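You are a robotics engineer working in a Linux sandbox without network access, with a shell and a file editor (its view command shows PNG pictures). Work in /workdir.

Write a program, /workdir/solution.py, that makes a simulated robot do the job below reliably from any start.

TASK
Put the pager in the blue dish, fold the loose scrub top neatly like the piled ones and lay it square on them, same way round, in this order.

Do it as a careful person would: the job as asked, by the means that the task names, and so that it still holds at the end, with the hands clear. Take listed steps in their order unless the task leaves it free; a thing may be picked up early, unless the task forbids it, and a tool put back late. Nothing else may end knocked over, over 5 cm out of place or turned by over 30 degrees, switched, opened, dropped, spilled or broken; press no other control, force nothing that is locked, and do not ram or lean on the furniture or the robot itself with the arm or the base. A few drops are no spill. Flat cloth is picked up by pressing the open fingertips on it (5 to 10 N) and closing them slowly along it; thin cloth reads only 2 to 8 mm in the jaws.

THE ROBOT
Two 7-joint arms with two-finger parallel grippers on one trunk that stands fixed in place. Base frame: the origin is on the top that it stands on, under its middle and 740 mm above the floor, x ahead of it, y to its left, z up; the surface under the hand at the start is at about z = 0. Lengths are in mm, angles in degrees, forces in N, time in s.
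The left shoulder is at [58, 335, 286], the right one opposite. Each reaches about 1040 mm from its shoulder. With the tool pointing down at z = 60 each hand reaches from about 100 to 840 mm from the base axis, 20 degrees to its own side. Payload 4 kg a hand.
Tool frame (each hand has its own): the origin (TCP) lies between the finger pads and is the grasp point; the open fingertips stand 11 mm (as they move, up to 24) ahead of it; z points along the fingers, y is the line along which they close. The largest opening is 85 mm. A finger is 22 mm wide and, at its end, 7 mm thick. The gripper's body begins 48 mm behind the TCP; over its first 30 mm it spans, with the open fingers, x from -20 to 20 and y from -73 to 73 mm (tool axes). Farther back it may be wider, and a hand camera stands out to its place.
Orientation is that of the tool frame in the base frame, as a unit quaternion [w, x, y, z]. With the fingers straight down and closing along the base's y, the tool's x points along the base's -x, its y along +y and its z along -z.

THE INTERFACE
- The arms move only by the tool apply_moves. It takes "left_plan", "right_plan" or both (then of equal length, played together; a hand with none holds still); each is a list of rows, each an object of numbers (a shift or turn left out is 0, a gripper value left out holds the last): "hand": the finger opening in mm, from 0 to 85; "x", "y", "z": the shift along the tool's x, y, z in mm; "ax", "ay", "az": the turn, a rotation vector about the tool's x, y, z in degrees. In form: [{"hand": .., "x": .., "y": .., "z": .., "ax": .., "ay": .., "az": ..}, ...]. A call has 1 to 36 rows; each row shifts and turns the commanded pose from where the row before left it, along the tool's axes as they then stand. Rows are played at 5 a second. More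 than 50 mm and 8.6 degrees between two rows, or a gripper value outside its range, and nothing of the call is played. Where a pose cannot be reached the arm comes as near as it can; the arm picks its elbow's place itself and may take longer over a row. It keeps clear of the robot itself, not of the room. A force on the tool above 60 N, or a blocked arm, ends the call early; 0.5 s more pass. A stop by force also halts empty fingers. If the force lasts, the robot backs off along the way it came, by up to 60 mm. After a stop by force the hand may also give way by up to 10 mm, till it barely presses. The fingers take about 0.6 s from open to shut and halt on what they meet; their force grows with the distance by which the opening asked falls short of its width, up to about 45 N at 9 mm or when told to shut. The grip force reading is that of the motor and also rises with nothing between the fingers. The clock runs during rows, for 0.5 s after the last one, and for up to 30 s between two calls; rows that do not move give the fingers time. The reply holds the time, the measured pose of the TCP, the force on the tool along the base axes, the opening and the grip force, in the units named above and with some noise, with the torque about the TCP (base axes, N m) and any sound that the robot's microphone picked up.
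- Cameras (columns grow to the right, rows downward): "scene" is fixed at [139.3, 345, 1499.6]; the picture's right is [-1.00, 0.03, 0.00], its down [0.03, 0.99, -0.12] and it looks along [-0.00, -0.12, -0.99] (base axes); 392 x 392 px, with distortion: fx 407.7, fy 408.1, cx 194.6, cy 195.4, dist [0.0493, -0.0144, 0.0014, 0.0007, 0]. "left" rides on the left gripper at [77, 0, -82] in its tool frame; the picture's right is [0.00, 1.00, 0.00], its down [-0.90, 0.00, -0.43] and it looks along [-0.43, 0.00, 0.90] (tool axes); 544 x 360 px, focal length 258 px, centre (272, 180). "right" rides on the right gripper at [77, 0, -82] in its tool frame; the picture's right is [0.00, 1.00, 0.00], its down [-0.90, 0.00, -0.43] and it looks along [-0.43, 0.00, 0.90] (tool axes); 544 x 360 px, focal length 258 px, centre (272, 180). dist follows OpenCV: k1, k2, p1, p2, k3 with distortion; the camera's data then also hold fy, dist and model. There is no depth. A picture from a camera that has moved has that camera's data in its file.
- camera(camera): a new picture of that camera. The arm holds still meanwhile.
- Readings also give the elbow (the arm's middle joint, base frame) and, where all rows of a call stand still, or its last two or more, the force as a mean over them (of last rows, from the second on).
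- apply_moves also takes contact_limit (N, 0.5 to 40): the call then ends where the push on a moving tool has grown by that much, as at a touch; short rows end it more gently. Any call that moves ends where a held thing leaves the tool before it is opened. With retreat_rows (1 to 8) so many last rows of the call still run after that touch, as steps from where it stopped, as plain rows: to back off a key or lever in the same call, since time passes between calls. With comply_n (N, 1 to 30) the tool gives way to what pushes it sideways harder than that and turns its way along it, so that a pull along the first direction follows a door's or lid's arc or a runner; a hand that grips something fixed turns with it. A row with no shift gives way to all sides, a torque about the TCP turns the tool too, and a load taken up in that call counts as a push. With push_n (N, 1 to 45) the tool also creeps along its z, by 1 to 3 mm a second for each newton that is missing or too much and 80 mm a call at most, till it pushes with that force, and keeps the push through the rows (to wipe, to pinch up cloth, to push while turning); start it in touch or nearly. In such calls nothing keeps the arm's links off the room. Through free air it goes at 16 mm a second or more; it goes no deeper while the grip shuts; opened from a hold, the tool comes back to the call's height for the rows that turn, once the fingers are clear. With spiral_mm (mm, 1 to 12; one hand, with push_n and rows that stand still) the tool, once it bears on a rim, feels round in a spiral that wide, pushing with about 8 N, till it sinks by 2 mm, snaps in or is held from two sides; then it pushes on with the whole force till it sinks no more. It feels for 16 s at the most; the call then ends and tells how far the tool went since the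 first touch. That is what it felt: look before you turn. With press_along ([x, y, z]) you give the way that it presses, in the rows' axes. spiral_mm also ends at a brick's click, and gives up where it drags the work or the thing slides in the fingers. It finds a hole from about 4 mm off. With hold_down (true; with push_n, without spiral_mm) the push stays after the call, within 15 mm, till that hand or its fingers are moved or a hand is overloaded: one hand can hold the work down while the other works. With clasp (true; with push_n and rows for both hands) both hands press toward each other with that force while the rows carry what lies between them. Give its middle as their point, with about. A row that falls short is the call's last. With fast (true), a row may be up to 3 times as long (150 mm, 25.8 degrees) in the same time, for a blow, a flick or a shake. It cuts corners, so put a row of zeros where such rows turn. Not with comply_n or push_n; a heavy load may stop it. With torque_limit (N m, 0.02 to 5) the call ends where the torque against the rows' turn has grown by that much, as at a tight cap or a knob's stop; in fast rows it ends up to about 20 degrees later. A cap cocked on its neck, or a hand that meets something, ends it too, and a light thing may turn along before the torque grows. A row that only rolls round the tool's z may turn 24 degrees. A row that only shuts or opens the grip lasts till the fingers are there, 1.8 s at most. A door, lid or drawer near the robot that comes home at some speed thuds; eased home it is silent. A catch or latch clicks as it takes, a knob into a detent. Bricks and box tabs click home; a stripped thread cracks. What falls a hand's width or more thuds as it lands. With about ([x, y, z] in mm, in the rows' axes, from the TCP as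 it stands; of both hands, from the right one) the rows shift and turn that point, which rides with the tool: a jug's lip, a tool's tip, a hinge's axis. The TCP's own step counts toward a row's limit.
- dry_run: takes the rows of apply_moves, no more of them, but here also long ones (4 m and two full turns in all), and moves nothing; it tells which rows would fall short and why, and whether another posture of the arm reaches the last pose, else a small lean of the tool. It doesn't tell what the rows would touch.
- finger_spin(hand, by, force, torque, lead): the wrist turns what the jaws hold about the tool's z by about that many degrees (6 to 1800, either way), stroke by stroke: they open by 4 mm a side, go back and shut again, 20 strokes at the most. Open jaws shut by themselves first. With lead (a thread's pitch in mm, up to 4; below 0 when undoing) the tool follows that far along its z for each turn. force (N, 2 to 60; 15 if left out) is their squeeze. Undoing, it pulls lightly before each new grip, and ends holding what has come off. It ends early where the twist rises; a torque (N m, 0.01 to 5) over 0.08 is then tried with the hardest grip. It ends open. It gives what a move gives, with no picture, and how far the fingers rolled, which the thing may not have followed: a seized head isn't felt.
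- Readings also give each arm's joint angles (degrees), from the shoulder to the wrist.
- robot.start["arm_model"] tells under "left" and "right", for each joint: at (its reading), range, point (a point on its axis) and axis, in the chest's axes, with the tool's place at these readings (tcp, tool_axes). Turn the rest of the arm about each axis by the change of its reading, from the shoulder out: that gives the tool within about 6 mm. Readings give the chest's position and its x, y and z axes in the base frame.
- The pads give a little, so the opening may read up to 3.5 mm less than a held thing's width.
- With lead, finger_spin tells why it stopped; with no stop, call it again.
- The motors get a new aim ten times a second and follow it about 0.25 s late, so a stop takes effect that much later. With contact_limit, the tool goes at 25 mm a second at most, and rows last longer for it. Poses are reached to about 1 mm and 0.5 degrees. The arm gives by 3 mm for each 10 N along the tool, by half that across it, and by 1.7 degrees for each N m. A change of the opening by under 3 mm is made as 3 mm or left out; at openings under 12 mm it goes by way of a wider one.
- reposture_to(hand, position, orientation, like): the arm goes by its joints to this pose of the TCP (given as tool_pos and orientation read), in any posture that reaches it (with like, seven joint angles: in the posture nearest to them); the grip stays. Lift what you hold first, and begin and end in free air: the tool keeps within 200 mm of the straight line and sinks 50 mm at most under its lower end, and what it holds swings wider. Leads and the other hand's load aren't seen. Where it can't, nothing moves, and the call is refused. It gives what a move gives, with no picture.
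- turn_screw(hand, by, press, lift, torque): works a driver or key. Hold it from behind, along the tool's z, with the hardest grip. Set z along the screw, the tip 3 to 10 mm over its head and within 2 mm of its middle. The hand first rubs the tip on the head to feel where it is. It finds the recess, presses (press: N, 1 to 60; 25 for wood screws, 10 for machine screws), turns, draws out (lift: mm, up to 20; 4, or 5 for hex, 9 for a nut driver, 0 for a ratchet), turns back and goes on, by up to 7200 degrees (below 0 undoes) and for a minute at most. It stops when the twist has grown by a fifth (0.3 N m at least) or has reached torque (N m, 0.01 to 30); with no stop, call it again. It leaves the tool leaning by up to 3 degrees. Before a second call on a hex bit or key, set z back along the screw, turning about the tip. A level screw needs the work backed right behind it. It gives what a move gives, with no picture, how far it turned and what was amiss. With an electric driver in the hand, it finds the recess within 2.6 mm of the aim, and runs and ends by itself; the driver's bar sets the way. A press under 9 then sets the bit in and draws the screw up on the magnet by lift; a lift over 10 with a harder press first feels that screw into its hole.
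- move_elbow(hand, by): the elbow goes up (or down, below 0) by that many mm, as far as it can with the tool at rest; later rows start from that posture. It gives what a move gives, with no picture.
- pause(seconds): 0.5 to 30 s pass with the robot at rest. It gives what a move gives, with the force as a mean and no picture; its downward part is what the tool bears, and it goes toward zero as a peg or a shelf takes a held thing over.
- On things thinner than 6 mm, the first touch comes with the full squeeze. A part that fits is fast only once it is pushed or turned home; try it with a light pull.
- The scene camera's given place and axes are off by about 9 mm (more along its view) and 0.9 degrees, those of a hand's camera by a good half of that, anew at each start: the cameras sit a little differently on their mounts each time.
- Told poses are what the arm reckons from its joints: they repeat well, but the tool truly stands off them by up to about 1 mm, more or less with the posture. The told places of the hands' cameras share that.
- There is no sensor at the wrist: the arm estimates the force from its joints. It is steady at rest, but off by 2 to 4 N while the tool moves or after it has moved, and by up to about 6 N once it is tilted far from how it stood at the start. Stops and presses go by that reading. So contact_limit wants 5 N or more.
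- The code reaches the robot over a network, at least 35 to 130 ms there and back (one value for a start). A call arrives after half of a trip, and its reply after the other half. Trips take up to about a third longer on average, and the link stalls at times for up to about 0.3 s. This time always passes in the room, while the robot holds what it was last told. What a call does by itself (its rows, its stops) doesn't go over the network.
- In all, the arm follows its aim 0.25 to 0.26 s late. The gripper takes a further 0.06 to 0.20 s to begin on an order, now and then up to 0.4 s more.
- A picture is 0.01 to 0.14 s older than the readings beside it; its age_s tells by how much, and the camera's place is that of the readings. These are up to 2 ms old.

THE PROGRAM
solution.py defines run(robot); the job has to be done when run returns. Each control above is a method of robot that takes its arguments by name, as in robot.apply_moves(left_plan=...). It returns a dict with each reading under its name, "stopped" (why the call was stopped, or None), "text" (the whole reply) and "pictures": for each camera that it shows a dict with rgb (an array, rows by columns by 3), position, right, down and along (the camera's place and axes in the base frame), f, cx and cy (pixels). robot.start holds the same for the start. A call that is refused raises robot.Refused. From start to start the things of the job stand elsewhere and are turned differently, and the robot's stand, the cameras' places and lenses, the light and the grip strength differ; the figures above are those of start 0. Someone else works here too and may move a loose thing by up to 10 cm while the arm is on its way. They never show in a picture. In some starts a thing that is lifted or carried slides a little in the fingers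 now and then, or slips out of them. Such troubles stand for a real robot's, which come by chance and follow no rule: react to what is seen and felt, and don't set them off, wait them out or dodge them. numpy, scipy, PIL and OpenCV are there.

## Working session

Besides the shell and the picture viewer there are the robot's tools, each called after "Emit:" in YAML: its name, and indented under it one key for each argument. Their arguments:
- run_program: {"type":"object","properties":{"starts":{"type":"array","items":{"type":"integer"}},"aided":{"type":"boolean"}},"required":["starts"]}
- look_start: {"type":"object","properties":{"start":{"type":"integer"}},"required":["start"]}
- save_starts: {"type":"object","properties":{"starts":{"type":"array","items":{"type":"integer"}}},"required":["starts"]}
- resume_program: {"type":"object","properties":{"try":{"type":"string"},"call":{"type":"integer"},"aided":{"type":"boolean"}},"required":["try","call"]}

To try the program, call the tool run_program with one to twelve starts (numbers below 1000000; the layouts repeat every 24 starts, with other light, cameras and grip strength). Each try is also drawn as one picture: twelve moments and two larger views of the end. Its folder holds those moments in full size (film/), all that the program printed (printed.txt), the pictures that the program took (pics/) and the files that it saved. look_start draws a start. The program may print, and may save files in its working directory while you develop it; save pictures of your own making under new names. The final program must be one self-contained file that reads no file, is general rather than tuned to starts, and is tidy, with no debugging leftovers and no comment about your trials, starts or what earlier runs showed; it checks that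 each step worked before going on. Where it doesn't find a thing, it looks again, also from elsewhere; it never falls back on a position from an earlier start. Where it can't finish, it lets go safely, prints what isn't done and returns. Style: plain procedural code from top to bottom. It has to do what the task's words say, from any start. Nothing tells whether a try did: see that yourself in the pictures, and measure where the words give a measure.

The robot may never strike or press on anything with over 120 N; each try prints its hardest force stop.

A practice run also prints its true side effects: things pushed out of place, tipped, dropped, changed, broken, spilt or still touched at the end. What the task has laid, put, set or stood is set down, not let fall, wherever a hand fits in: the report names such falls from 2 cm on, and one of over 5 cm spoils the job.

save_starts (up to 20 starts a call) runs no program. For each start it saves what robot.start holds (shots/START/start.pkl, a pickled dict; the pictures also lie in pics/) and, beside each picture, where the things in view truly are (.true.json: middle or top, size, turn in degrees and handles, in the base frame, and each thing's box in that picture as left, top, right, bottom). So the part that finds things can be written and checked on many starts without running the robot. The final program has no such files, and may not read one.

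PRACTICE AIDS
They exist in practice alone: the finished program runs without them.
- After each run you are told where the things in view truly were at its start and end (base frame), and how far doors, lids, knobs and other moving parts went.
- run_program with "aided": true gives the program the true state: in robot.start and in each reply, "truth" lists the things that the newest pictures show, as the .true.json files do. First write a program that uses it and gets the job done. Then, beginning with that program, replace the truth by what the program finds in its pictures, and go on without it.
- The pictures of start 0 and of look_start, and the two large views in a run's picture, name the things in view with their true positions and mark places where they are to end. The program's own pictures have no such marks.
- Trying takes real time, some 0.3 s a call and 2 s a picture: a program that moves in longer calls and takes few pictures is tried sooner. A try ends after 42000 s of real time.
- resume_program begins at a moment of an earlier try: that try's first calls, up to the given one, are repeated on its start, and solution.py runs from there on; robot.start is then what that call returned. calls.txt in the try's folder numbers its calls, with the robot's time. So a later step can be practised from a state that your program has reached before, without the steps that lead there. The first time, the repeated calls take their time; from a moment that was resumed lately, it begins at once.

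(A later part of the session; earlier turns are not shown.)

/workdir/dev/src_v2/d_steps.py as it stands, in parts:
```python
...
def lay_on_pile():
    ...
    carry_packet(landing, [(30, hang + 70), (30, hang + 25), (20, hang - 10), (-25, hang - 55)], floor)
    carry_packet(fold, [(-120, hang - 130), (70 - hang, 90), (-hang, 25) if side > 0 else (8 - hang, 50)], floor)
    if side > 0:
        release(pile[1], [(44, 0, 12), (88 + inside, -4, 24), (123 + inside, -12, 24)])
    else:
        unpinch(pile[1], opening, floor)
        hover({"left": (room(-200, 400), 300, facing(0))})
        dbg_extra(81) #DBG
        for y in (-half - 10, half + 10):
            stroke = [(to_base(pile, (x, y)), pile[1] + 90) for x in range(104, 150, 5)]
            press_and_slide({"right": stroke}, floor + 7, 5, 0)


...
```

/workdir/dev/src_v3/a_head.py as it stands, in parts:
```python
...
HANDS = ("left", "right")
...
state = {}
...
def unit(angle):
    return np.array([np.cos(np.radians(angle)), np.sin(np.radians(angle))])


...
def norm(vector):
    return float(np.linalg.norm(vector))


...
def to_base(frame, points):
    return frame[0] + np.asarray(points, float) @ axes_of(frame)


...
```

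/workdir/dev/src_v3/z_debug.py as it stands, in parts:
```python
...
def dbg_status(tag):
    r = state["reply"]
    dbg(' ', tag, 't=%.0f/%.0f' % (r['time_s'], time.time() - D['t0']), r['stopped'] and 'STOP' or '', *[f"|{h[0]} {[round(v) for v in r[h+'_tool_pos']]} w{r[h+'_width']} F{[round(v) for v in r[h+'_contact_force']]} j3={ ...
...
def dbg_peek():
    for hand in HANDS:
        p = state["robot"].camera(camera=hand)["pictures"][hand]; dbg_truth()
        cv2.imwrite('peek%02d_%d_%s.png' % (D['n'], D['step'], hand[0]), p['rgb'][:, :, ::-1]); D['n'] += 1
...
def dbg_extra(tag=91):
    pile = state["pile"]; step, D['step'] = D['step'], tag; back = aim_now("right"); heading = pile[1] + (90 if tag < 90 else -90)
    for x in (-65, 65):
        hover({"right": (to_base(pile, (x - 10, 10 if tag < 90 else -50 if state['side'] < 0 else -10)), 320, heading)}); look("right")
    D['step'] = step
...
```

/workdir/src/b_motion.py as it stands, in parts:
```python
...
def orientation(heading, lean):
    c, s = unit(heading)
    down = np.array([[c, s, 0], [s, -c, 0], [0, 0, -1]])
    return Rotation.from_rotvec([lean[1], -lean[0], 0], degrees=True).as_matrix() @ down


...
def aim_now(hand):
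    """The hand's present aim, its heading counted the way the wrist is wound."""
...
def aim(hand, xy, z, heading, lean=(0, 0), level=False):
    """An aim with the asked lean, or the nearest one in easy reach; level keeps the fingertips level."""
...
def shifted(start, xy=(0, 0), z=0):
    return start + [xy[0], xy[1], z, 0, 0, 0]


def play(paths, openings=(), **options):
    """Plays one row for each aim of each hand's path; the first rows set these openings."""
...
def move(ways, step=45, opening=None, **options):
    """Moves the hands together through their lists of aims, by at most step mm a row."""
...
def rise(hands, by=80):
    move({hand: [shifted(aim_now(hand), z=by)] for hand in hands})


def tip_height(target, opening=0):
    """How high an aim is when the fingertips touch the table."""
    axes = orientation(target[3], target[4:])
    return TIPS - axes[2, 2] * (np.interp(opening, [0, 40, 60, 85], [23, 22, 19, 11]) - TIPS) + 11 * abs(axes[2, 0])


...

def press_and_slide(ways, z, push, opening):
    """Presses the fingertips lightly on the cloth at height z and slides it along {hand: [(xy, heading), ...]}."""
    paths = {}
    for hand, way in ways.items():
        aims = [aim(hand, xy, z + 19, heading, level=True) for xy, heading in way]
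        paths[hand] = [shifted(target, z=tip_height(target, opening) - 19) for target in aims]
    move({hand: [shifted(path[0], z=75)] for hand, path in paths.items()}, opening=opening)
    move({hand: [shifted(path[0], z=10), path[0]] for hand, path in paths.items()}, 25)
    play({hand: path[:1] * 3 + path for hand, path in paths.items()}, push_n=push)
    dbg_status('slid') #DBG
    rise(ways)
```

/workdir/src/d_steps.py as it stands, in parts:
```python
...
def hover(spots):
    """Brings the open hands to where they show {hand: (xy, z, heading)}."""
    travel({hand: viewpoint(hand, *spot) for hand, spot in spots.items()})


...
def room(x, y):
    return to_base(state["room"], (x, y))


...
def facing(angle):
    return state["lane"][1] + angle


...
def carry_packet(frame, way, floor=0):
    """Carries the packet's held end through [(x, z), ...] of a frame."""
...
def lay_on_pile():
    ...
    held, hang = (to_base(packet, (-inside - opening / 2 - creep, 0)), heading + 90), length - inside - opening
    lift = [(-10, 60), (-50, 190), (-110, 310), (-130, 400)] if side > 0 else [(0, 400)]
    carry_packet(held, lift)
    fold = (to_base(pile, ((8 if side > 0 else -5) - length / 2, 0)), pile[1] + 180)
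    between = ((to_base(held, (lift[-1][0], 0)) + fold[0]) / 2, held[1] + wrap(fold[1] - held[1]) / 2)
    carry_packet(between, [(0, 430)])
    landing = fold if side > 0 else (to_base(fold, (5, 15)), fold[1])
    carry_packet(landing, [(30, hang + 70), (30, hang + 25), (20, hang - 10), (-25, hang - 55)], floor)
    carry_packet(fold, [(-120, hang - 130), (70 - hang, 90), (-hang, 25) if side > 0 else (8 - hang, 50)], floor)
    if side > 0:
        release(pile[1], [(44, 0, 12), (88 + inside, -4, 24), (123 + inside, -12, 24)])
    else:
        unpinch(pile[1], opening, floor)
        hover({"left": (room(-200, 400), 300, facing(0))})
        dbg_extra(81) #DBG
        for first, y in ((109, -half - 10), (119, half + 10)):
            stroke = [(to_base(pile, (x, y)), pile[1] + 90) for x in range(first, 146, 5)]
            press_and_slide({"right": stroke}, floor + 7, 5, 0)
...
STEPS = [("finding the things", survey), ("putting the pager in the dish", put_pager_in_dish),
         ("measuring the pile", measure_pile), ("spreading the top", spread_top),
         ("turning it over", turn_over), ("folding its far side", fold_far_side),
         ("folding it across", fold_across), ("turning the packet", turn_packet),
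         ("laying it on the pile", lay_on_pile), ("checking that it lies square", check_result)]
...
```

```bash
cd /workdir; tail -c 1300 src/d_steps.py; cat src/z_debug.py; cat dev/x_307.py; cat dev/exp.sh dev/build.sh; cat dev/peeks.py; cat dev/mock.py; ls runs | tail -20; ls runs/071_start307 runs/071_start307/pics
```

```text
               move({hand: [shifted(state["pinches"][hand], z=z) for z in (40, 4)] for hand in holding}, 25)
            let_go()
    return step()


STEPS = [("finding the things", survey), ("putting the pager in the dish", put_pager_in_dish),
         ("measuring the pile", measure_pile), ("spreading the top", spread_top),
         ("turning it over", turn_over), ("folding its far side", fold_far_side),
         ("folding it across", fold_across), ("turning the packet", turn_packet),
         ("laying it on the pile", lay_on_pile), ("checking that it lies square", check_result)]


def run(robot):
    state.update({"robot": robot, "reply": robot.start, "pinches": {}, "mount errors": {hand: [] for hand in HANDS}})
    first = dbg_begin(robot) #DBG
    for index, (_, step) in enumerate(STEPS):
        if dbg_step(index, first): continue #DBG
        try:
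            attempt(step)
        except (Trouble, robot.Refused) as trouble:
            print(f"Stopped: {trouble}. Not done: {', '.join(name for name, _ in STEPS[index:])}.")
            try:
                let_go()
            except (Trouble, robot.Refused) as trouble:
                print(f"Could not clear the hands: {trouble}.")
            return
    print("The pager is in the dish and the folded top lies on the pile.")


# dev only
import os, pickle, time
np.set_printoptions(precision=1, suppress=True, linewidth=200)
RESUME = None  #RESUME
STOP = 99
D = {"t0": time.time(), "n": 0, "truth": None}
def fmt(a):
    if isinstance(a, (float, np.floating)): return '%.4g' % a
    if isinstance(a, dict): return '{' + ', '.join(f'{k}: {fmt(v)}' for k, v in a.items()) + '}'
    if isinstance(a, (list, tuple)): return '(' + ' '.join(map(fmt, a)) + ')'
    return str(a)
def dbg(*a):
    with open('log.txt', 'a') as f: print(*map(fmt, a), file=f)
def dbg_status(tag):
    r = state["reply"]
    dbg(' ', tag, 't=%.0f/%.0f' % (r['time_s'], time.time() - D['t0']), r['stopped'] and 'STOP' or '', *[f"|{h[0]} {[round(v) for v in r[h+'_tool_pos']]} w{r[h+'_width']} F{[round(v) for v in r[h+'_contact_force']]} j3={round(r[h+'_joint angles'][2])}" for h in HANDS])
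def dbg_call(paths, first, options):
    if state["reply"]["stopped"]: dbg('   STOPPED', state["reply"]["stopped"][:90])
    for h, p in paths.items():
        t = p[min(len(p), first + 36) - 1]; pos, R = pose_of(h)
        e = norm(pos - pose_at(t)[0]); a = np.degrees(Rotation.from_matrix(R.T @ orientation(t[3], t[4:])).magnitude())
        if (e > 6.5 or a > 2.5) and not options: dbg('   SHORT', h, round(e, 1), round(a, 1), t.round(), reading(h, 'joint angles'))
def dbg_truth():
    for t in D["truth"] or []:
        if t['name'] == 'teal scrub top' and t['centre'] != D.get('last'):
            f = lambda a: [int(v) for v in a]; c = t['own_corners']; D['last'] = t['centre']
            dbg('   TRUE H-', f(c[0]), 'H+', f(c[1]), 'T+', f(c[2]), 'T-', f(c[3]), 'neck', f(t['neck']), 'top', t['top_z'])
            if D['step'] >= 8:
                fr = state['packet'] if t['centre'][2] < 40 else state['pile']
                if D['step'] == 9 or t['centre'][2] < 40: dbg('   CORNERS', [tuple(f(to_local(fr, q[:2]))) + (int(q[2]),) for q in t['corners']], 'neck', f(to_local(fr, t['neck'][:2])), 'H', [f(to_local(fr, q[:2])) for q in c[:2]], t['lies_open'])
def dbg_look(hand, picture):
    dbg_truth()
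    pickle.dump((picture, pose_of(hand), reading(hand, 'width'), state["mount errors"][hand]), open('look%02d_%d_%s.pkl' % (D['n'], D['step'], hand[0]), 'wb')); D['n'] += 1
def dbg_peek():
    for hand in HANDS:
        p = state["robot"].camera(camera=hand)["pictures"][hand]; dbg_truth()
        cv2.imwrite('peek%02d_%d_%s.png' % (D['n'], D['step'], hand[0]), p['rgb'][:, :, ::-1]); D['n'] += 1
class Spy:
    def __init__(s, robot): s.robot = robot; s.Refused = robot.Refused; s.calls = 0
    def __getattr__(s, name):
        def call(**k):
            s.calls += 1; r = getattr(s.robot, name)(**k)
            if name == 'camera': D["truth"] = r.get('truth')
            return r
        return call
def dbg_begin(robot):
    state["robot"] = Spy(robot)
    if not RESUME or robot.start.get('time_s', 9) < 1: return 0
    state.update(pickle.load(open(f'/workdir/runs/{RESUME[0]}/state{RESUME[1]}.pk', 'rb')))
    state["reply"] = robot.start if 'left_tool_pos' in robot.start else robot.pause(seconds=0.5)
    return RESUME[1]
def dbg_step(index, first):
    if index < first or index > STOP: return True
    D['step'] = index
    pickle.dump({k: v for k, v in state.items() if k not in ('robot', 'reply')}, open(f'state{index}.pk', 'wb'))
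    dbg('==', index, STEPS[index][0], 'calls', state["robot"].calls, 't=%.0f/%.0f' % (state["reply"]['time_s'], time.time() - D['t0']))
def dbg_extra(tag=91):
    pile = state["pile"]; step, D['step'] = D['step'], tag; back = aim_now("right"); heading = pile[1] + (90 if tag < 90 else -90)
    for x in (-65, 65):
        hover({"right": (to_base(pile, (x - 10, 10 if tag < 90 else -50 if state['side'] < 0 else -10)), 320, heading)}); look("right")
    D['step'] = step
def dbg_packet(): pass
RESUME = ('070_start307', 9)
def x_step():
    state["pinches"] = {}
    pile, floor, half, opening, length, hang = state["pile"], state["pile height"], 101.5, 85, 352, 237
    state["grips"] = {"left": (half, 42), "right": (-half, 0)}
    fold = (to_base(pile, (-5 - length / 2, 0)), pile[1] + 180)
    dbg('at', [to_local((to_base(fold, (5, 15)), fold[1]), aim_now(h)[:2]) for h in HANDS], [aim_now(h) for h in HANDS])
    dbg_peek()
    carry_packet(fold, [(-120, hang - 130), (70 - hang, 90)], floor); dbg_peek()
    carry_packet(fold, [(8 - hang, 50)], floor); dbg_peek()
    global move
    real = move
    def spy(*a, **k):
        global move
        real(*a, **k); move = real; dbg_status('landed'); dbg_peek()
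    move = spy
    unpinch(pile[1], opening, floor)
    hover({"left": (room(-200, 400), 300, facing(0))})
    dbg_extra(81)
STEPS[9] = ("x", x_step)
#!/bin/bash
# exp.sh file : sources + experiment file -> solution.py
cd /workdir; cat src/[a-z]_*.py "$1" > solution.py; python3 -m py_compile solution.py && echo built
#!/bin/bash
# build.sh [final | RUN STEP]
cd /workdir
if [ "$1" = final ]; then cat src/[a-y]_*.py | grep -v '#DBG' > solution.py
else cat src/[a-z]_*.py > solution.py
  [ -n "$1" ] && sed -i "s/^RESUME = None/RESUME = ('$1', $2)/" solution.py
fi
python3 -m py_compile solution.py && wc -l solution.py; python3 -m pyflakes solution.py 2>/dev/null
import cv2,glob,numpy as np,sys
run=sys.argv[1]; hands=sys.argv[2] if len(sys.argv)>2 else 'l'; rows=[]
for h in hands:
    ims=[cv2.convertScaleAbs(cv2.imread(x),alpha=1.3)[:,50:494] for x in sorted(glob.glob(f'/workdir/runs/{run}/peek*_{h}.png'))][-6:]
    rows.append(np.hstack(ims))
cv2.imwrite('/workdir/dev/t.png',np.vstack(rows))
exec(open('/workdir/dev/off.py').read())
os.makedirs('/tmp/mock',exist_ok=True); os.chdir('/tmp/mock')
B=len(sys.argv)>1 and sys.argv[1]=='B'
W=(np.array([230,-540.]) if B else np.zeros(2),44.6 if B else 0)
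def w(p): return to_base(W,p)
def wf(p,a): return (w(p),W[1]+a)
SC=dict(pile=wf((370,-320),184),dish=wf((390,640),150),pager=wf((170,-70),83),top=wf((513,298),0))
if B:
    L=int(sys.argv[2]); T=truth(L); p=T.get('folded teal scrub top49'); d=T.get('blue dish') or {3:dict(centre=[124,208],yaw=150),16:dict(centre=[76,154],yaw=146),19:dict(centre=[46,163],yaw=144)}[L]
    W=(456*unit(44.8)-598*unit(44.8),44.8)
    SC=dict(pile=(np.array(p['centre'][:2]),p['yaw']+90),dish=(np.array(d['centre'][:2]),d['yaw']+90),pager=(np.array([440,-450.]),20),top=(np.array(T['teal scrub top']['neck'][:2]),44.8))
exec(os.environ.get('SC',''))
class Mock:
    class Refused(Exception): pass
    def __init__(s):
        s.p={'left':np.array([442,624,279.]),'right':np.array([375,23,295.])}; s.R={h:orientation(180,(0,0)) for h in HANDS}
        s.w={h:85.2 for h in HANDS}; s.t=0; s.rel={'left':140,'right':133}; s.start=s.reply(None); s.held=None
    def reply(s,stop):
        r={'time_s':s.t,'stopped':stop,'text':''}
        for h in HANDS:
            q=Rotation.from_matrix(s.R[h]).as_quat(); r.update({h+'_tool_pos':list(s.p[h]),h+'_orientation':[q[3],*q[:3]],h+'_width':s.w[h],h+'_contact_force':[0,0,0],h+'_joint angles':[0]*6+[s.rel[h]*(-1 if h=='left' else 1)]})
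        return r
    def apply_moves(s,contact_limit=None,push_n=None,**plans):
        stop=None; assert len({len(v) for v in plans.values()})==1
        for k,rows in plans.items():
            h=k[:-5]; assert 1<=len(rows)<=36; worst=0; ml=0; mr=0
            for r in rows:
                d=np.array([r['x'],r['y'],r['z']]); a=np.array([r['ax'],r['ay'],r['az']]); assert norm(d)<=50 and norm(a)<=8.6
                s.p[h]=s.p[h]+s.R[h]@d; s.R[h]=s.R[h]@Rotation.from_rotvec(a,degrees=True).as_matrix()
                if 'hand' in r:
                    assert 0<=r['hand']<=85; s.w[h]=max(r['hand'],4)
                    if r['hand']==37: s.w[h]=45; s.held=h
                    elif s.held==h: s.held=None; SC['pager']=(s.p[h][:2].copy(),azimuth(s.R[h][:,0]))
                ln=np.degrees(np.arccos(np.clip(-s.R[h][2,2],-1,1)))*unit(azimuth(s.R[h][:,2])); hd=-azimuth(orientation(0,ln).T@s.R[h][:,0])
                s.rel[h]+=wrap(hd-outward(h,s.p[h])-s.rel[h]); worst=max(worst,strain(h,s.p[h],ln[None])[0]); ml=max(ml,norm(ln)); mr=max(mr,abs(s.rel[h]))
                if contact_limit and D['step']==2 and s.p[h][2]<72: stop='contact'; break
            if worst>2500 or ml>25 or mr>160: print('      !',h,s.p[h].round(),'strain',round(worst**.5),'lean',round(ml),ln.round(),'rel',round(mr))
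        s.t+=len(rows)*.2+.5; return s.reply(stop)
    def reposture_to(s,hand,position,orientation,like):
        w,x,y,z=orientation; s.p[hand]=np.array(position); s.R[hand]=Rotation.from_quat([x,y,z,w]).as_matrix(); return s.reply(None)
    def camera(s,camera):
        h=camera; A=s.R[h]@TC; pic=dict(position=s.p[h]+s.R[h]@[77,0,-82.],right=A[:,0],down=A[:,1],along=A[:,2],f=258.,cx=272.,cy=180.)
        v,u=np.mgrid[:360,:544]; ray=A[:,2]+((u-272)/258)[...,None]*A[:,0]+((v-180)/258)[...,None]*A[:,1]
        def at(z): return pic['position'][:2]+ray[...,:2]*((z-pic['position'][2])/np.minimum(ray[...,2],-1e-3))[...,None]
        im=np.full((360,544,3),190,'u1'); im[to_local(W,at(0))[...,0]>598]=90
        def poly(fr,pts,z,c):
            m=np.zeros((1600,1600),'u1'); cv2.fillPoly(m,[np.round(np.array(pts)+800).astype('i4')],1)
            L=(to_local(fr,at(z))+800).astype('f4'); im[cv2.remap(m,L[...,0],L[...,1],cv2.INTER_NEAREST)>0]=c
        teal=(70,150,140); st=D['step']; b=state.get('body'); text=lambda fr,c,z:poly((to_base(fr,c),fr[1]),rectangle((12,100)),z,(240,240,240))
        if st<=3:
            poly(SC['top'],neck_outline(-364,120)+[(-300,200),(-380,-260),(-281,-290)],4,teal); text(SC['top'],LETTERING,6)
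            if s.w['left']<10: poly((to_base(SC['top'],(-140,-380)),SC['top'][1]+65),[(0,0),(400,0),(0,220)],2,teal)
        if st==4: poly(b,neck_outline(-190,220)+[(-660,220),(-660,-200)],4,teal)
        if st==5: poly(b,neck_outline(-310,135)+[(-660,135),(-660,-250),(-263,-250),(-280,-310)],4,teal)
        if st==6:
            if s.w['left']<10: b=(to_base((room(-382,230),state['room'][1]+8),(660,0)),state['room'][1]+8) if B else (to_base(b,(-268,6)),b[1])
            poly(b,neck_outline(-141,141)+[(-660,136),(-660,-136)],6,teal)
        if st==8: poly((to_base(state['packet'],(165,0)),state['packet'][1]),neck_outline(-141,141)+[(-352,138),(-352,-138)],12,teal)
        poly(SC['dish'],rectangle(DISH_SIZE),20,(20,60,170)); poly(SC['pile'],PILE_OUTLINE,50,teal); text(SC['pile'],(-16,-72),60)
        if not s.held:
            poly(SC['pager'],rectangle(PAGER_SIZE),20,(30,30,30)); poly((to_base(SC['pager'],(0,7)),SC['pager'][1]),rectangle((60,20)),20,(175,195,150))
        pic['rgb']=im; return {'pictures':{h:pic}}
run(Mock())
060_start211
061_start211
062_start87
062_start88
063_start87
064_start87
065_start87
066_start87
067_start87
068_start300
068_start301
069_start302
069_start303
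070_start304
070_start305
070_start306
070_start307
070_start308
070_start309
071_start307
runs/071_start307:
calls.txt
film
film.png
log.txt
look10_81_r.pkl
look11_81_r.pkl
peek00_9_l.png
peek01_9_r.png
peek02_9_l.png
peek03_9_r.png
peek04_9_l.png
peek05_9_r.png
peek06_9_l.png
peek07_9_r.png
peek08_9_l.png
peek09_9_r.png
pics
printed.txt
solution.py
state9.pk

runs/071_start307/pics:
124_left.json
124_left.png
125_right.json
125_right.png
127_left.json
127_left.png
128_right.json
128_right.png
130_left.json
130_left.png
131_right.json
131_right.png
133_left.json
133_left.png
134_right.json
134_right.png
137_left.json
137_left.png
138_right.json
138_right.png
142_right.json
142_right.png
144_right.json
144_right.png
```

```bash
cd /workdir; cat runs/071_start307/log.txt; python3 dev/peeks.py 071_start307 lr; cp dev/t.png dev/u.png; python3 dev/hmap.py 071_start307
```

```text
== 9 x calls 0 t=227/2695
at ([-23.5 101. ] [ -23.2 -101.9]) ([ 726.3 -287.   262.7  -28.6   32.8  -30.4] [ 904.5 -384.   264.   -28.7   32.8   -1.8])
   TRUE H- (841 -362 236) H+ (772 -311 237) T+ (854 -339 202) T- (896 -372 177) neck (801 -362 193) top 281
   CORNERS ((-218 135 42) (-228 -152 22) (-123 -145 237) (-144 130 242)) neck (-132 -14) H ((-151 20) (-163 -64)) 0.09
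  carried t=230/2786  |l [658, -412, 161] w9.3 F[0, 1, 1] j3=-13 |r [839, -519, 171] w9.9 F[-2, 0, 1] j3=4
   TRUE H- (778 -497 152) H+ (714 -451 145) T+ (798 -480 116) T- (855 -479 96) neck (745 -494 96) top 190
   CORNERS ((-213 139 26) (-219 -146 49) (25 -135 138) (5 143 148)) neck (10 0) H ((-2 30) (-12 -48)) 0.21
  carried t=231/2837  |l [628, -464, 123] w9.3 F[0, 2, -1] j3=-10 |r [811, -573, 132] w9.9 F[0, 0, 2] j3=4
   TRUE H- (744 -549 112) H+ (684 -503 112) T+ (769 -533 81) T- (829 -524 70) neck (718 -535 64) top 148
   CORNERS ((-186 137 70) (-176 -152 62) (85 -135 99) (68 143 106)) neck (59 -4) H ((58 25) (47 -49)) 0.24
   TRUE H- (744 -549 112) H+ (684 -503 112) T+ (769 -533 81) T- (829 -524 70) neck (718 -535 64) top 149
   CORNERS ((-186 137 70) (-176 -152 62) (85 -135 99) (67 142 106)) neck (59 -4) H ((58 25) (47 -49)) 0.24
   SHORT left 11.3 1.5 [ 645. -464.   96.  -69.   35.  -52.] (49.5 79 -10.8 37.6 33.1 0.1 -8.9)
   SHORT right 8.3 0.5 [ 825. -562.   91.  -29.   21.    1.] (-21.4 65.7 -3.1 38 -6.6 56.8 -5.4)
  landed t=233/2907  |l [635, -453, 96] w9.3 F[-3, -1, 9] j3=-11 |r [817, -566, 98] w9.9 F[-5, -4, 11] j3=-3
   TRUE H- (753 -542 97) H+ (681 -500 100) T+ (771 -529 72) T- (833 -512 68) neck (717 -531 60) top 116
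   CORNERS ((-187 136 70) (-176 -152 62) (58 -146 74) (52 144 70)) neck (56 -7) H ((48 29) (46 -53)) 0.23
   SHORT left 9.3 1.1 [ 613. -516.   97.  -70.   38.  -61.] (58.5 84.2 9.7 33.8 18.3 -9.2 -14.9)
   SHORT right 8.5 0.7 [ 799. -618.   85.  -29.   21.    1.] (-26.9 66.6 -5 39.8 -7.7 55.4 0.4)
  drawn t=236/3013  |l [606, -494, 78] w85.2 F[1, 5, 6] j3=10 |r [794, -612, 78] w85.6 F[1, 2, 6] j3=-5
   TRUE H- (744 -569 74) H+ (666 -522 84) T+ (761 -542 74) T- (832 -513 68) neck (678 -583 61) top 107
   CORNERS ((-187 136 70) (-175 -152 62) (115 -147 58) (120 132 60)) neck (120 -16) H ((76 34) (72 -56)) 0.27
   SHORT left 9.8 0.7 [ 617. -510.  171.  -70.   38.  -59.] (57.2 76.8 3.4 37.1 23.3 -4.3 -13.6)
   TRUE H- (745 -569 72) H+ (668 -522 86) T+ (762 -542 73) T- (833 -513 68) neck (672 -585 61) top 108
  mount right [1.9 2.3 5.9 0.8]
  mount right [ 1.5  1.9  5.1 -0.1]
071_start307 81 height pct 5/50/95/99 [ 1.5 19.5 39.  48. ] std 10.9
```

View /workdir/dev/u.png

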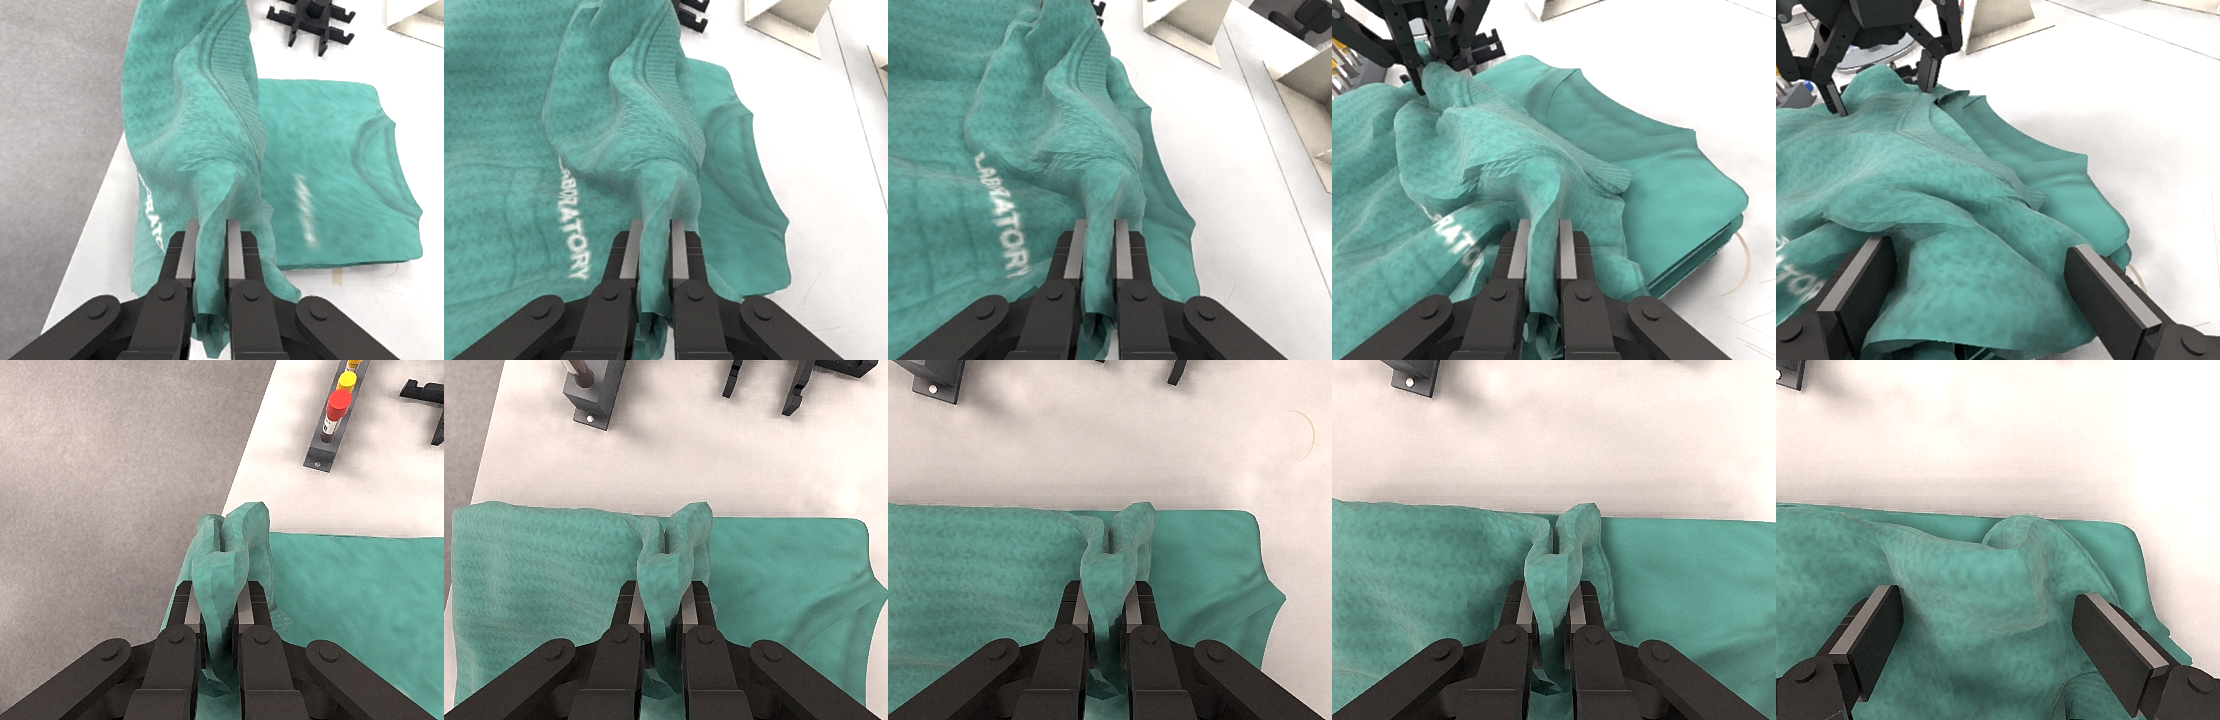

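View /workdir/dev/t.png

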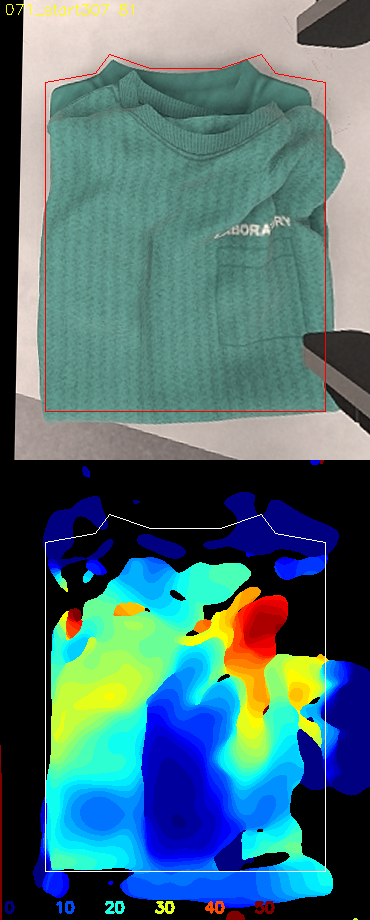

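```bash
cd /workdir; cat > dev/x_307b.py <<'EOF'
RESUME = ('070_start307', 9)
BACK = 52
def unpinch(direction, opening, floor):
    way, arcs, paths, dip = unit(direction), {}, {}, 0.2
    xs = np.linspace(-BACK, opening / 2 + 3, 17)
    shares = np.clip((xs + 27) / (xs[-1] + 27), 0, 1)
    shares[shares < 0.14] = 0

    def tilt_error(target):
        closing = orientation(target[3], target[4:])[:, 1]
        return abs(closing[2] * np.sign(closing[:2] @ way) + dip)

    for hand, outboard in zip(HANDS, (unit(direction - 90), unit(direction + 90))):
        start = aim_now(hand)
        turn = np.array([0, 0, 0, 1, 0, 0] if norm(start[4:]) > 40 else [0, 0, 0, 0, *way])
        ends = [aim(hand, start[:2] + x * way + y * outboard, floor + 35, start[3], start[4:])
                for x, y in ((xs[0], 0), (xs[-1], 4))]
        first, last = (min((end + angle * turn for angle in range(-50, 51)), key=tilt_error) for end in ends)
        paths[hand] = list(np.linspace(first, last, len(xs)))
        for share, target in zip(shares, paths[hand]):
            target[2] = floor + 7 - 3 * share + tip_height(target, share * opening) + share * opening / 2 * dip
        arcs[hand] = [shifted(paths[hand][0], x * way, z) for x, z in ((BACK * .75, 50), (BACK * .35, 33), (BACK * .1, 16), (0, 5))]
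    move(arcs, 10)
    dbg_status('landed'); dbg_peek()
    play(paths, opening * shares)
    dbg_status('drawn'); dbg_peek() #DBG
    rise(HANDS)

def x_step():
    state["pinches"] = {}
    pile, floor, half, opening, length, hang = state["pile"], state["pile height"], 101.5, 85, 352, 237
    state["grips"] = {"left": (half, 42), "right": (-half, 0)}
    fold = (to_base(pile, (-5 - length / 2, 0)), pile[1] + 180)
    carry_packet(fold, [(-120, hang - 130), (70 - hang, 95), (14 - hang, 76)], floor); dbg_peek()
    unpinch(pile[1], opening, floor)
    hover({"left": (room(-200, 400), 300, facing(0))})
    dbg_extra(81)
    for first, y in ((109, -half - 10), (119, half + 10)):
        stroke = [(to_base(pile, (x, y)), pile[1] + 90) for x in range(first, 146, 5)]
        press_and_slide({"right": stroke}, floor + 7, 5, 0)
    dbg_extra(91)
STEPS[9] = ("x", x_step)
EOF
dev/exp.sh dev/x_307b.py
```

```text
built
```

Emit:
resume_program:
  try: "070_start307"
  call: 97
  aided: true

```text
start 307: the program ran to its end; ended at 267 s after 27 calls; force stops 0; side effects: none; picture: runs/072_start307/film.png
truly, at the start (base frame, mm): pager middle [428.0, -456.0, 10.0], turned 155.0 degrees; dish top [46.0, 163.0, 4.0], turned 144.0 degrees; teal scrub top middle [305.0, -89.0, 7.0], its own corners (two of the hem, then the upper outer ends) [[371.0, 188.0, 2.0], [572.0, -265.0, 2.0], [575.0, -246.0, 5.0], [227.0, -84.0, 9.0]], the middle of its top edge [385.0, 88.0, 6.0], 49% lying open; folded teal scrub top middle [751.0, -487.0, 49.0], turned 151.0 degrees; folded teal scrub top middle [740.0, -487.0, 29.0], turned 152.0 degrees; folded teal scrub top middle [744.0, -497.0, 9.0], turned 149.0 degrees
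truly, at the end (base frame, mm): pager middle [47.0, 164.0, 14.0], turned -36.0 degrees; dish top [46.0, 164.0, 4.0], turned 144.0 degrees; teal scrub top middle [760.0, -464.0, 73.0], its own corners (two of the hem, then the upper outer ends) [[753.0, -557.0, 83.0], [676.0, -519.0, 87.0], [769.0, -529.0, 80.0], [830.0, -530.0, 68.0]], the middle of its top edge [667.0, -604.0, 63.0], 29% lying open; folded teal scrub top middle [751.0, -487.0, 49.0], turned 151.0 degrees; folded teal scrub top middle [740.0, -487.0, 29.0], turned 152.0 degrees; folded teal scrub top middle [744.0, -497.0, 9.0], turned 149.0 degrees; long red sample tube middle [1020.0, -529.0, 59.0], turned 135.0 degrees
The pager is in the dish and the folded top lies on the pile.
```

```bash
cd /workdir; cat runs/072_start307/log.txt; python3 dev/peeks.py 072_start307 lr; cp dev/t.png dev/u.png; python3 dev/hmap.py 072_start307
```

```text
== 9 x calls 0 t=227/98
  carried t=230/194  |l [632, -459, 147] w9.3 F[-3, 1, 0] j3=-4 |r [814, -570, 158] w9.9 F[-1, 0, 2] j3=1
   TRUE H- (751 -548 139) H+ (688 -499 135) T+ (771 -529 104) T- (829 -527 83) neck (719 -544 82) top 174
   CORNERS ((-181 138 70) (-172 -150 61) (79 -134 122) (60 144 131)) neck (66 0) H ((54 30) (41 -47)) 0.23
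   SHORT left 12.3 0.9 [ 667. -428.  100.  -66.   37.  -48.] (49 75.2 -6 42.5 31 1.4 -12.1)
   SHORT right 13.3 0.7 [ 845. -526.   96.  -28.   23.    1.] (-17.9 65.5 -2 37 -6.4 56.3 -8.3)
  landed t=233/317  |l [655, -418, 102] w9.3 F[-3, -2, 10] j3=-6 |r [836, -531, 107] w9.9 F[-8, -5, 15] j3=-2
   TRUE H- (783 -507 100) H+ (702 -463 106) T+ (783 -500 74) T- (832 -528 62) neck (732 -520 73) top 124
   CORNERS ((-181 138 71) (-172 -150 61) (14 -148 65) (12 146 82)) neck (39 0) H ((3 39) (3 -52)) 0.2
   SHORT left 8 0.6 [ 617. -511.   97.  -68.   41.  -58.] (61.4 84.2 18.9 34.5 12.5 -8.5 -19.1)
   SHORT right 12.1 0.9 [ 801. -614.   85.  -28.   21.    2.] (-26.6 67.1 -5.3 39 -8.2 55.9 1)
  drawn t=237/468  |l [611, -490, 80] w84.9 F[3, 4, 7] j3=19 |r [798, -605, 77] w84.9 F[1, 4, 9] j3=-5
   TRUE H- (758 -550 84) H+ (680 -514 90) T+ (773 -524 77) T- (830 -531 67) neck (687 -579 61) top 109
   CORNERS ((-181 138 71) (-172 -150 62) (107 -149 64) (120 125 60)) neck (112 -10) H ((53 37) (58 -47)) 0.26
   SHORT left 11.9 0.7 [ 622. -506.  174.  -67.   41.  -58.] (60.1 76.5 11.5 37.9 18.5 -4.1 -17)
   SHORT right 8.4 0.4 [ 805. -604.  158.  -28.   22.    3.] (-26.5 63.8 -4.6 32.3 -7.9 66 -0.7)
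   TRUE H- (754 -553 85) H+ (679 -515 90) T+ (771 -527 80) T- (830 -530 68) neck (677 -585 61) top 110
  mount right [ 1.7  1.7  5.5 -0.1]
  mount right [ 0.2  2.1  6.  -1.1]
  slid t=252/558  |l [374, -16, 300] w85.2 F[0, 0, 1] j3=-5 |r [585, -557, 85] w0.0 F[2, 2, 5] j3=-1
  slid t=259/621  |l [374, -16, 300] w85.2 F[0, 0, 1] j3=-5 |r [776, -663, 86] w0.0 F[1, 3, 4] j3=1
   TRUE H- (753 -557 83) H+ (676 -519 87) T+ (769 -529 80) T- (830 -530 68) neck (667 -604 63) top 105
072_start307 81 height pct 5/50/95/99 [ 4.5 21.  42.  48. ] std 11.7
072_start307 91 height pct 5/50/95/99 [ 9.  22.5 40.5 42. ] std 9.3
```

View /workdir/dev/u.png

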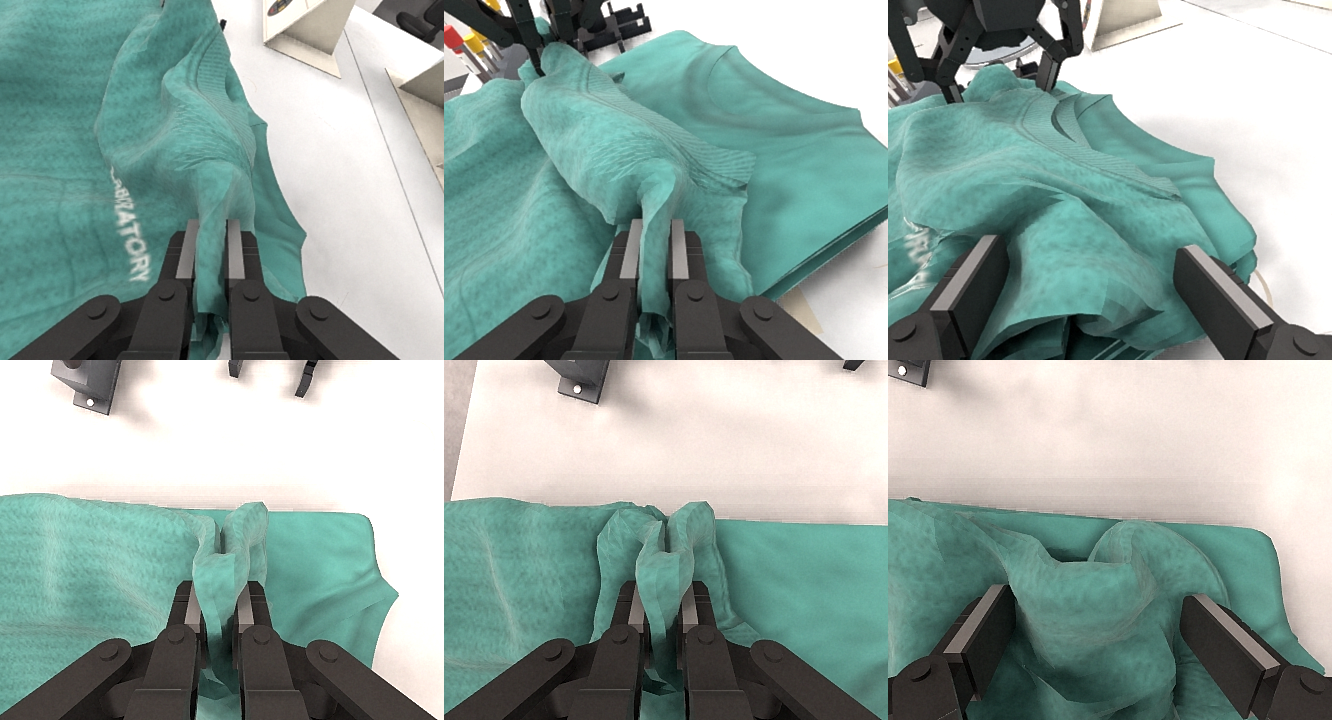

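View /workdir/dev/t.png

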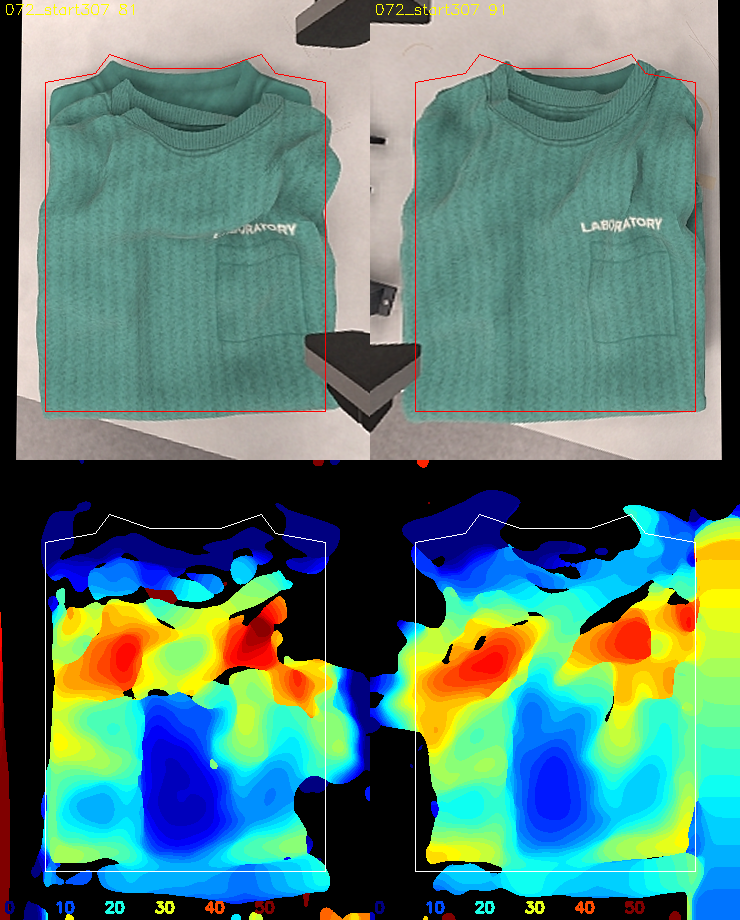

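```bash
cd /workdir; sed -i 's/^BACK = 52/BACK = 34/' dev/x_307b.py; sed -i 's/len(xs)))/len(xs)))/; s/opening \/ 2 + 3, 17)/opening \/ 2 + 3, 14)/' dev/x_307b.py; sed -i 's/((BACK \* .75, 50), (BACK \* .35, 33), (BACK \* .1, 16), (0, 5))/((BACK * .8, 50), (BACK * .45, 33), (BACK * .15, 16), (0, 5))/' dev/x_307b.py; dev/exp.sh dev/x_307b.py
```

```text
built
```

Emit:
resume_program:
  try: "070_start307"
  call: 97
  aided: true

```text
start 307: the program ran to its end; ended at 267 s after 27 calls; force stops 0; side effects: none; picture: runs/073_start307/film.png
truly, at the start (base frame, mm): pager middle [428.0, -456.0, 10.0], turned 155.0 degrees; dish top [46.0, 163.0, 4.0], turned 144.0 degrees; teal scrub top middle [305.0, -89.0, 7.0], its own corners (two of the hem, then the upper outer ends) [[371.0, 188.0, 2.0], [572.0, -265.0, 2.0], [575.0, -246.0, 5.0], [227.0, -84.0, 9.0]], the middle of its top edge [385.0, 88.0, 6.0], 49% lying open; folded teal scrub top middle [751.0, -487.0, 49.0], turned 151.0 degrees; folded teal scrub top middle [740.0, -487.0, 29.0], turned 152.0 degrees; folded teal scrub top middle [744.0, -497.0, 9.0], turned 149.0 degrees
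truly, at the end (base frame, mm): pager middle [47.0, 164.0, 14.0], turned -36.0 degrees; dish top [46.0, 164.0, 4.0], turned 144.0 degrees; teal scrub top middle [760.0, -464.0, 74.0], its own corners (two of the hem, then the upper outer ends) [[749.0, -561.0, 81.0], [671.0, -525.0, 86.0], [765.0, -536.0, 85.0], [829.0, -529.0, 68.0]], the middle of its top edge [672.0, -603.0, 61.0], 28% lying open; folded teal scrub top middle [751.0, -487.0, 49.0], turned 151.0 degrees; folded teal scrub top middle [740.0, -487.0, 29.0], turned 152.0 degrees; folded teal scrub top middle [744.0, -497.0, 9.0], turned 149.0 degrees; long red sample tube middle [1020.0, -529.0, 59.0], turned 135.0 degrees
The pager is in the dish and the folded top lies on the pile.
```

```bash
cd /workdir; cat runs/073_start307/log.txt; python3 dev/peeks.py 073_start307 lr; cp dev/t.png dev/u.png; python3 dev/hmap.py 073_start307
```

```text
== 9 x calls 0 t=227/69
  carried t=230/131  |l [631, -460, 147] w9.3 F[-1, 1, 0] j3=-4 |r [814, -569, 158] w9.9 F[-1, 0, 2] j3=1
   TRUE H- (750 -548 139) H+ (687 -500 135) T+ (771 -529 104) T- (828 -525 83) neck (719 -544 82) top 175
   CORNERS ((-183 136 71) (-171 -151 62) (81 -134 123) (60 143 131)) neck (66 0) H ((55 29) (43 -48)) 0.23
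   SHORT left 9.3 0.8 [ 658. -444.  100.  -65.   37.  -48.] (50.3 76.6 -6.1 39.3 30.6 3.4 -12.3)
   SHORT right 11 0.4 [ 836. -541.   96.  -28.   21.    2.] (-19.6 66.8 -2.6 34.2 -7 59.8 -6.7)
  landed t=233/208  |l [647, -433, 99] w9.3 F[-2, -2, 6] j3=-6 |r [829, -545, 105] w9.9 F[-6, -5, 14] j3=-3
   TRUE H- (769 -518 104) H+ (693 -479 103) T+ (778 -515 76) T- (831 -528 63) neck (724 -533 66) top 121
   CORNERS ((-183 136 71) (-171 -151 61) (33 -142 79) (28 146 78)) neck (54 0) H ((19 32) (21 -53)) 0.21
   SHORT left 6.9 0.7 [ 616. -512.   97.  -67.   41.  -58.] (61.7 84.3 19.6 34.1 13.9 -8.1 -20.9)
   SHORT right 8.6 0.4 [ 801. -613.   85.  -28.   21.    2.] (-26.3 66.7 -4.5 39.6 -8.1 55.5 0)
  drawn t=236/320  |l [610, -492, 81] w85.2 F[2, 4, 5] j3=20 |r [796, -607, 78] w85.6 F[1, 1, 7] j3=-4
   TRUE H- (749 -555 81) H+ (673 -517 90) T+ (769 -532 80) T- (829 -529 67) neck (681 -585 60) top 108
   CORNERS ((-183 136 71) (-171 -151 62) (114 -147 67) (109 135 69)) neck (120 -12) H ((61 32) (64 -52)) 0.27
   TRUE H- (748 -556 82) H+ (675 -517 92) T+ (768 -533 82) T- (829 -529 68) neck (680 -585 61) top 111
  mount right [ 1.6  1.7  6.2 -0.1]
  mount right [ 0.9  1.9  5.6 -1. ]
  slid t=251/425  |l [376, -15, 298] w85.2 F[1, 0, 0] j3=-6 |r [586, -557, 85] w0.0 F[1, 4, 5] j3=-1
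  slid t=258/515  |l [376, -15, 298] w85.2 F[1, -1, 0] j3=-6 |r [776, -662, 86] w0.0 F[0, 1, 5] j3=1
   TRUE H- (749 -561 81) H+ (671 -525 86) T+ (765 -536 85) T- (829 -529 68) neck (672 -603 61) top 107
073_start307 81 height pct 5/50/95/99 [ 6.  21.  42.  49.5] std 12.0
073_start307 91 height pct 5/50/95/99 [ 7.5 24.  40.5 43.5] std 10.5
```

View /workdir/dev/t.png

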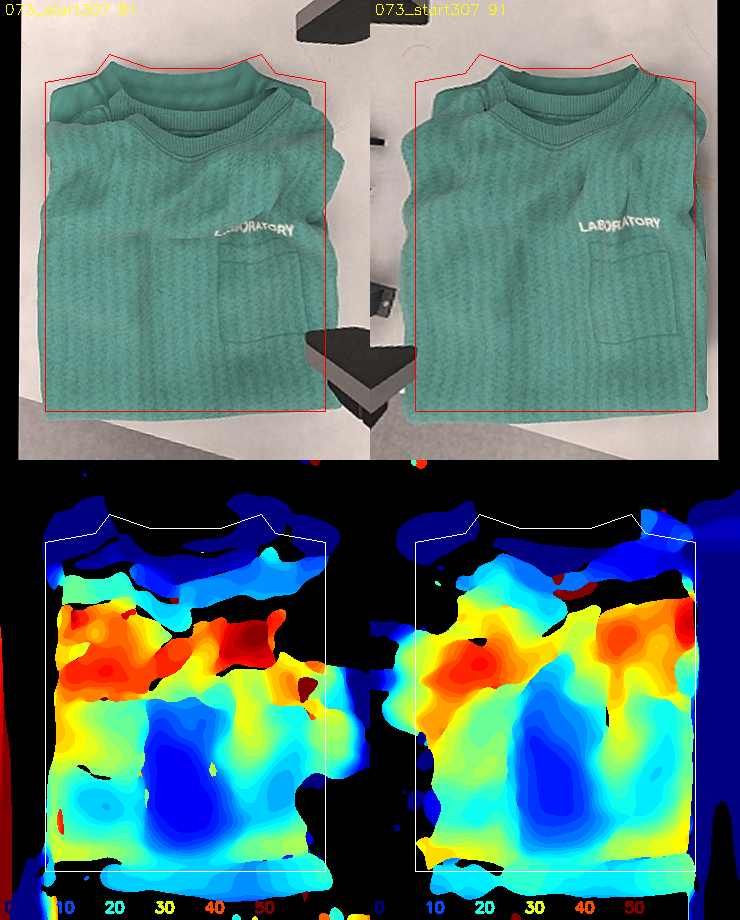

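```bash
cd /workdir; python3 - <<'EOF'
import re
p='src/b_motion.py'; s=open(p).read()
a=s.index('def unpinch('); b=s.index('def press_and_slide(')
new='''def unpinch(direction, opening, floor):
    """Sets pinched ridges down so that their feet trail toward a direction, and draws them out that way."""
    way, dip, arcs, paths = unit(direction), 0.2, {}, {}
    shares = np.array([0, 0, 0, 0, *np.linspace(0.15, 1, 11)])

    def tilt_error(target):
        closing = orientation(target[3], target[4:])[:, 1]
        return abs(closing[2] * np.sign(closing[:2] @ way) + dip)

    for hand, outboard in zip(HANDS, (unit(direction - 90), unit(direction + 90))):
        start = aim_now(hand)
        turn = np.array([0, 0, 0, 1, 0, 0] if norm(start[4:]) > 40 else [0, 0, 0, 0, *way])
        ends = [aim(hand, start[:2] + x * way + y * outboard, floor + 35, start[3], start[4:])
                for x, y in ((-42, 0), (opening / 2 + 3, 4))]
        first, last = (min((end + angle * turn for angle in range(-50, 51)), key=tilt_error) for end in ends)
        paths[hand] = np.linspace(first, last, len(shares))
        for share, target in zip(shares, paths[hand]):
            target[2] = floor + 7 - 3 * share + tip_height(target, share * opening) + share * opening / 2 * dip
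        arcs[hand] = [shifted(paths[hand][0], x * way, z) for x, z in ((33, 50), (17, 33), (5, 16), (0, 5))]
    move(arcs, 10)
    play(paths, opening * shares)
    dbg_status('drawn'); dbg_peek() #DBG
    rise(HANDS)


'''
open(p,'w').write(s[:a]+new+s[b:])
p='src/d_steps.py'; s=open(p).read()
old='''    carry_packet(fold, [(-120, hang - 130), (70 - hang, 90), (-hang, 25) if side > 0 else (8 - hang, 50)], floor)
'''
new='''    carry_packet(fold, [(-120, hang - 130), (70 - hang, 92), (-hang, 25) if side > 0 else (14 - hang, 76)], floor)
'''
assert old in s; s=s.replace(old,new.replace('92','90'))
old='''        for first, y in ((109, -half - 10), (119, half + 10)):
            stroke = [(to_base(pile, (x, y)), pile[1] + 90) for x in range(first, 146, 5)]
'''
new='''        for y in (-half - 10, half + 10):
            stroke = [(to_base(pile, (x, y)), pile[1] + 90) for x in np.linspace(104, 142, 9)]
'''
assert old in s; s=s.replace(old,new)
open(p,'w').write(s)
EOF
cat > dev/x_307c.py <<'EOF'
RESUME = ('070_start307', 9)
def x_step():
    state["pinches"] = {}
    pile, floor, half, opening, length, hang = state["pile"], state["pile height"], 101.5, 85, 352, 237
    state["grips"] = {"left": (half, 42), "right": (-half, 0)}
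    fold = (to_base(pile, (-5 - length / 2, 0)), pile[1] + 180)
    carry_packet(fold, [(-120, hang - 130), (70 - hang, 90), (14 - hang, 76)], floor)
    unpinch(pile[1], opening, floor)
    hover({"left": (room(-200, 400), 300, facing(0))})
    dbg_extra(81)
    for y in (-half - 10, half + 10):
        stroke = [(to_base(pile, (x, y)), pile[1] + 90) for x in np.linspace(104, 142, 9)]
        press_and_slide({"right": stroke}, floor + 7, 5, 0)
    dbg_extra(91)
STEPS[9] = ("x", x_step)
EOF
dev/exp.sh dev/x_307c.py
```

```text
built
```

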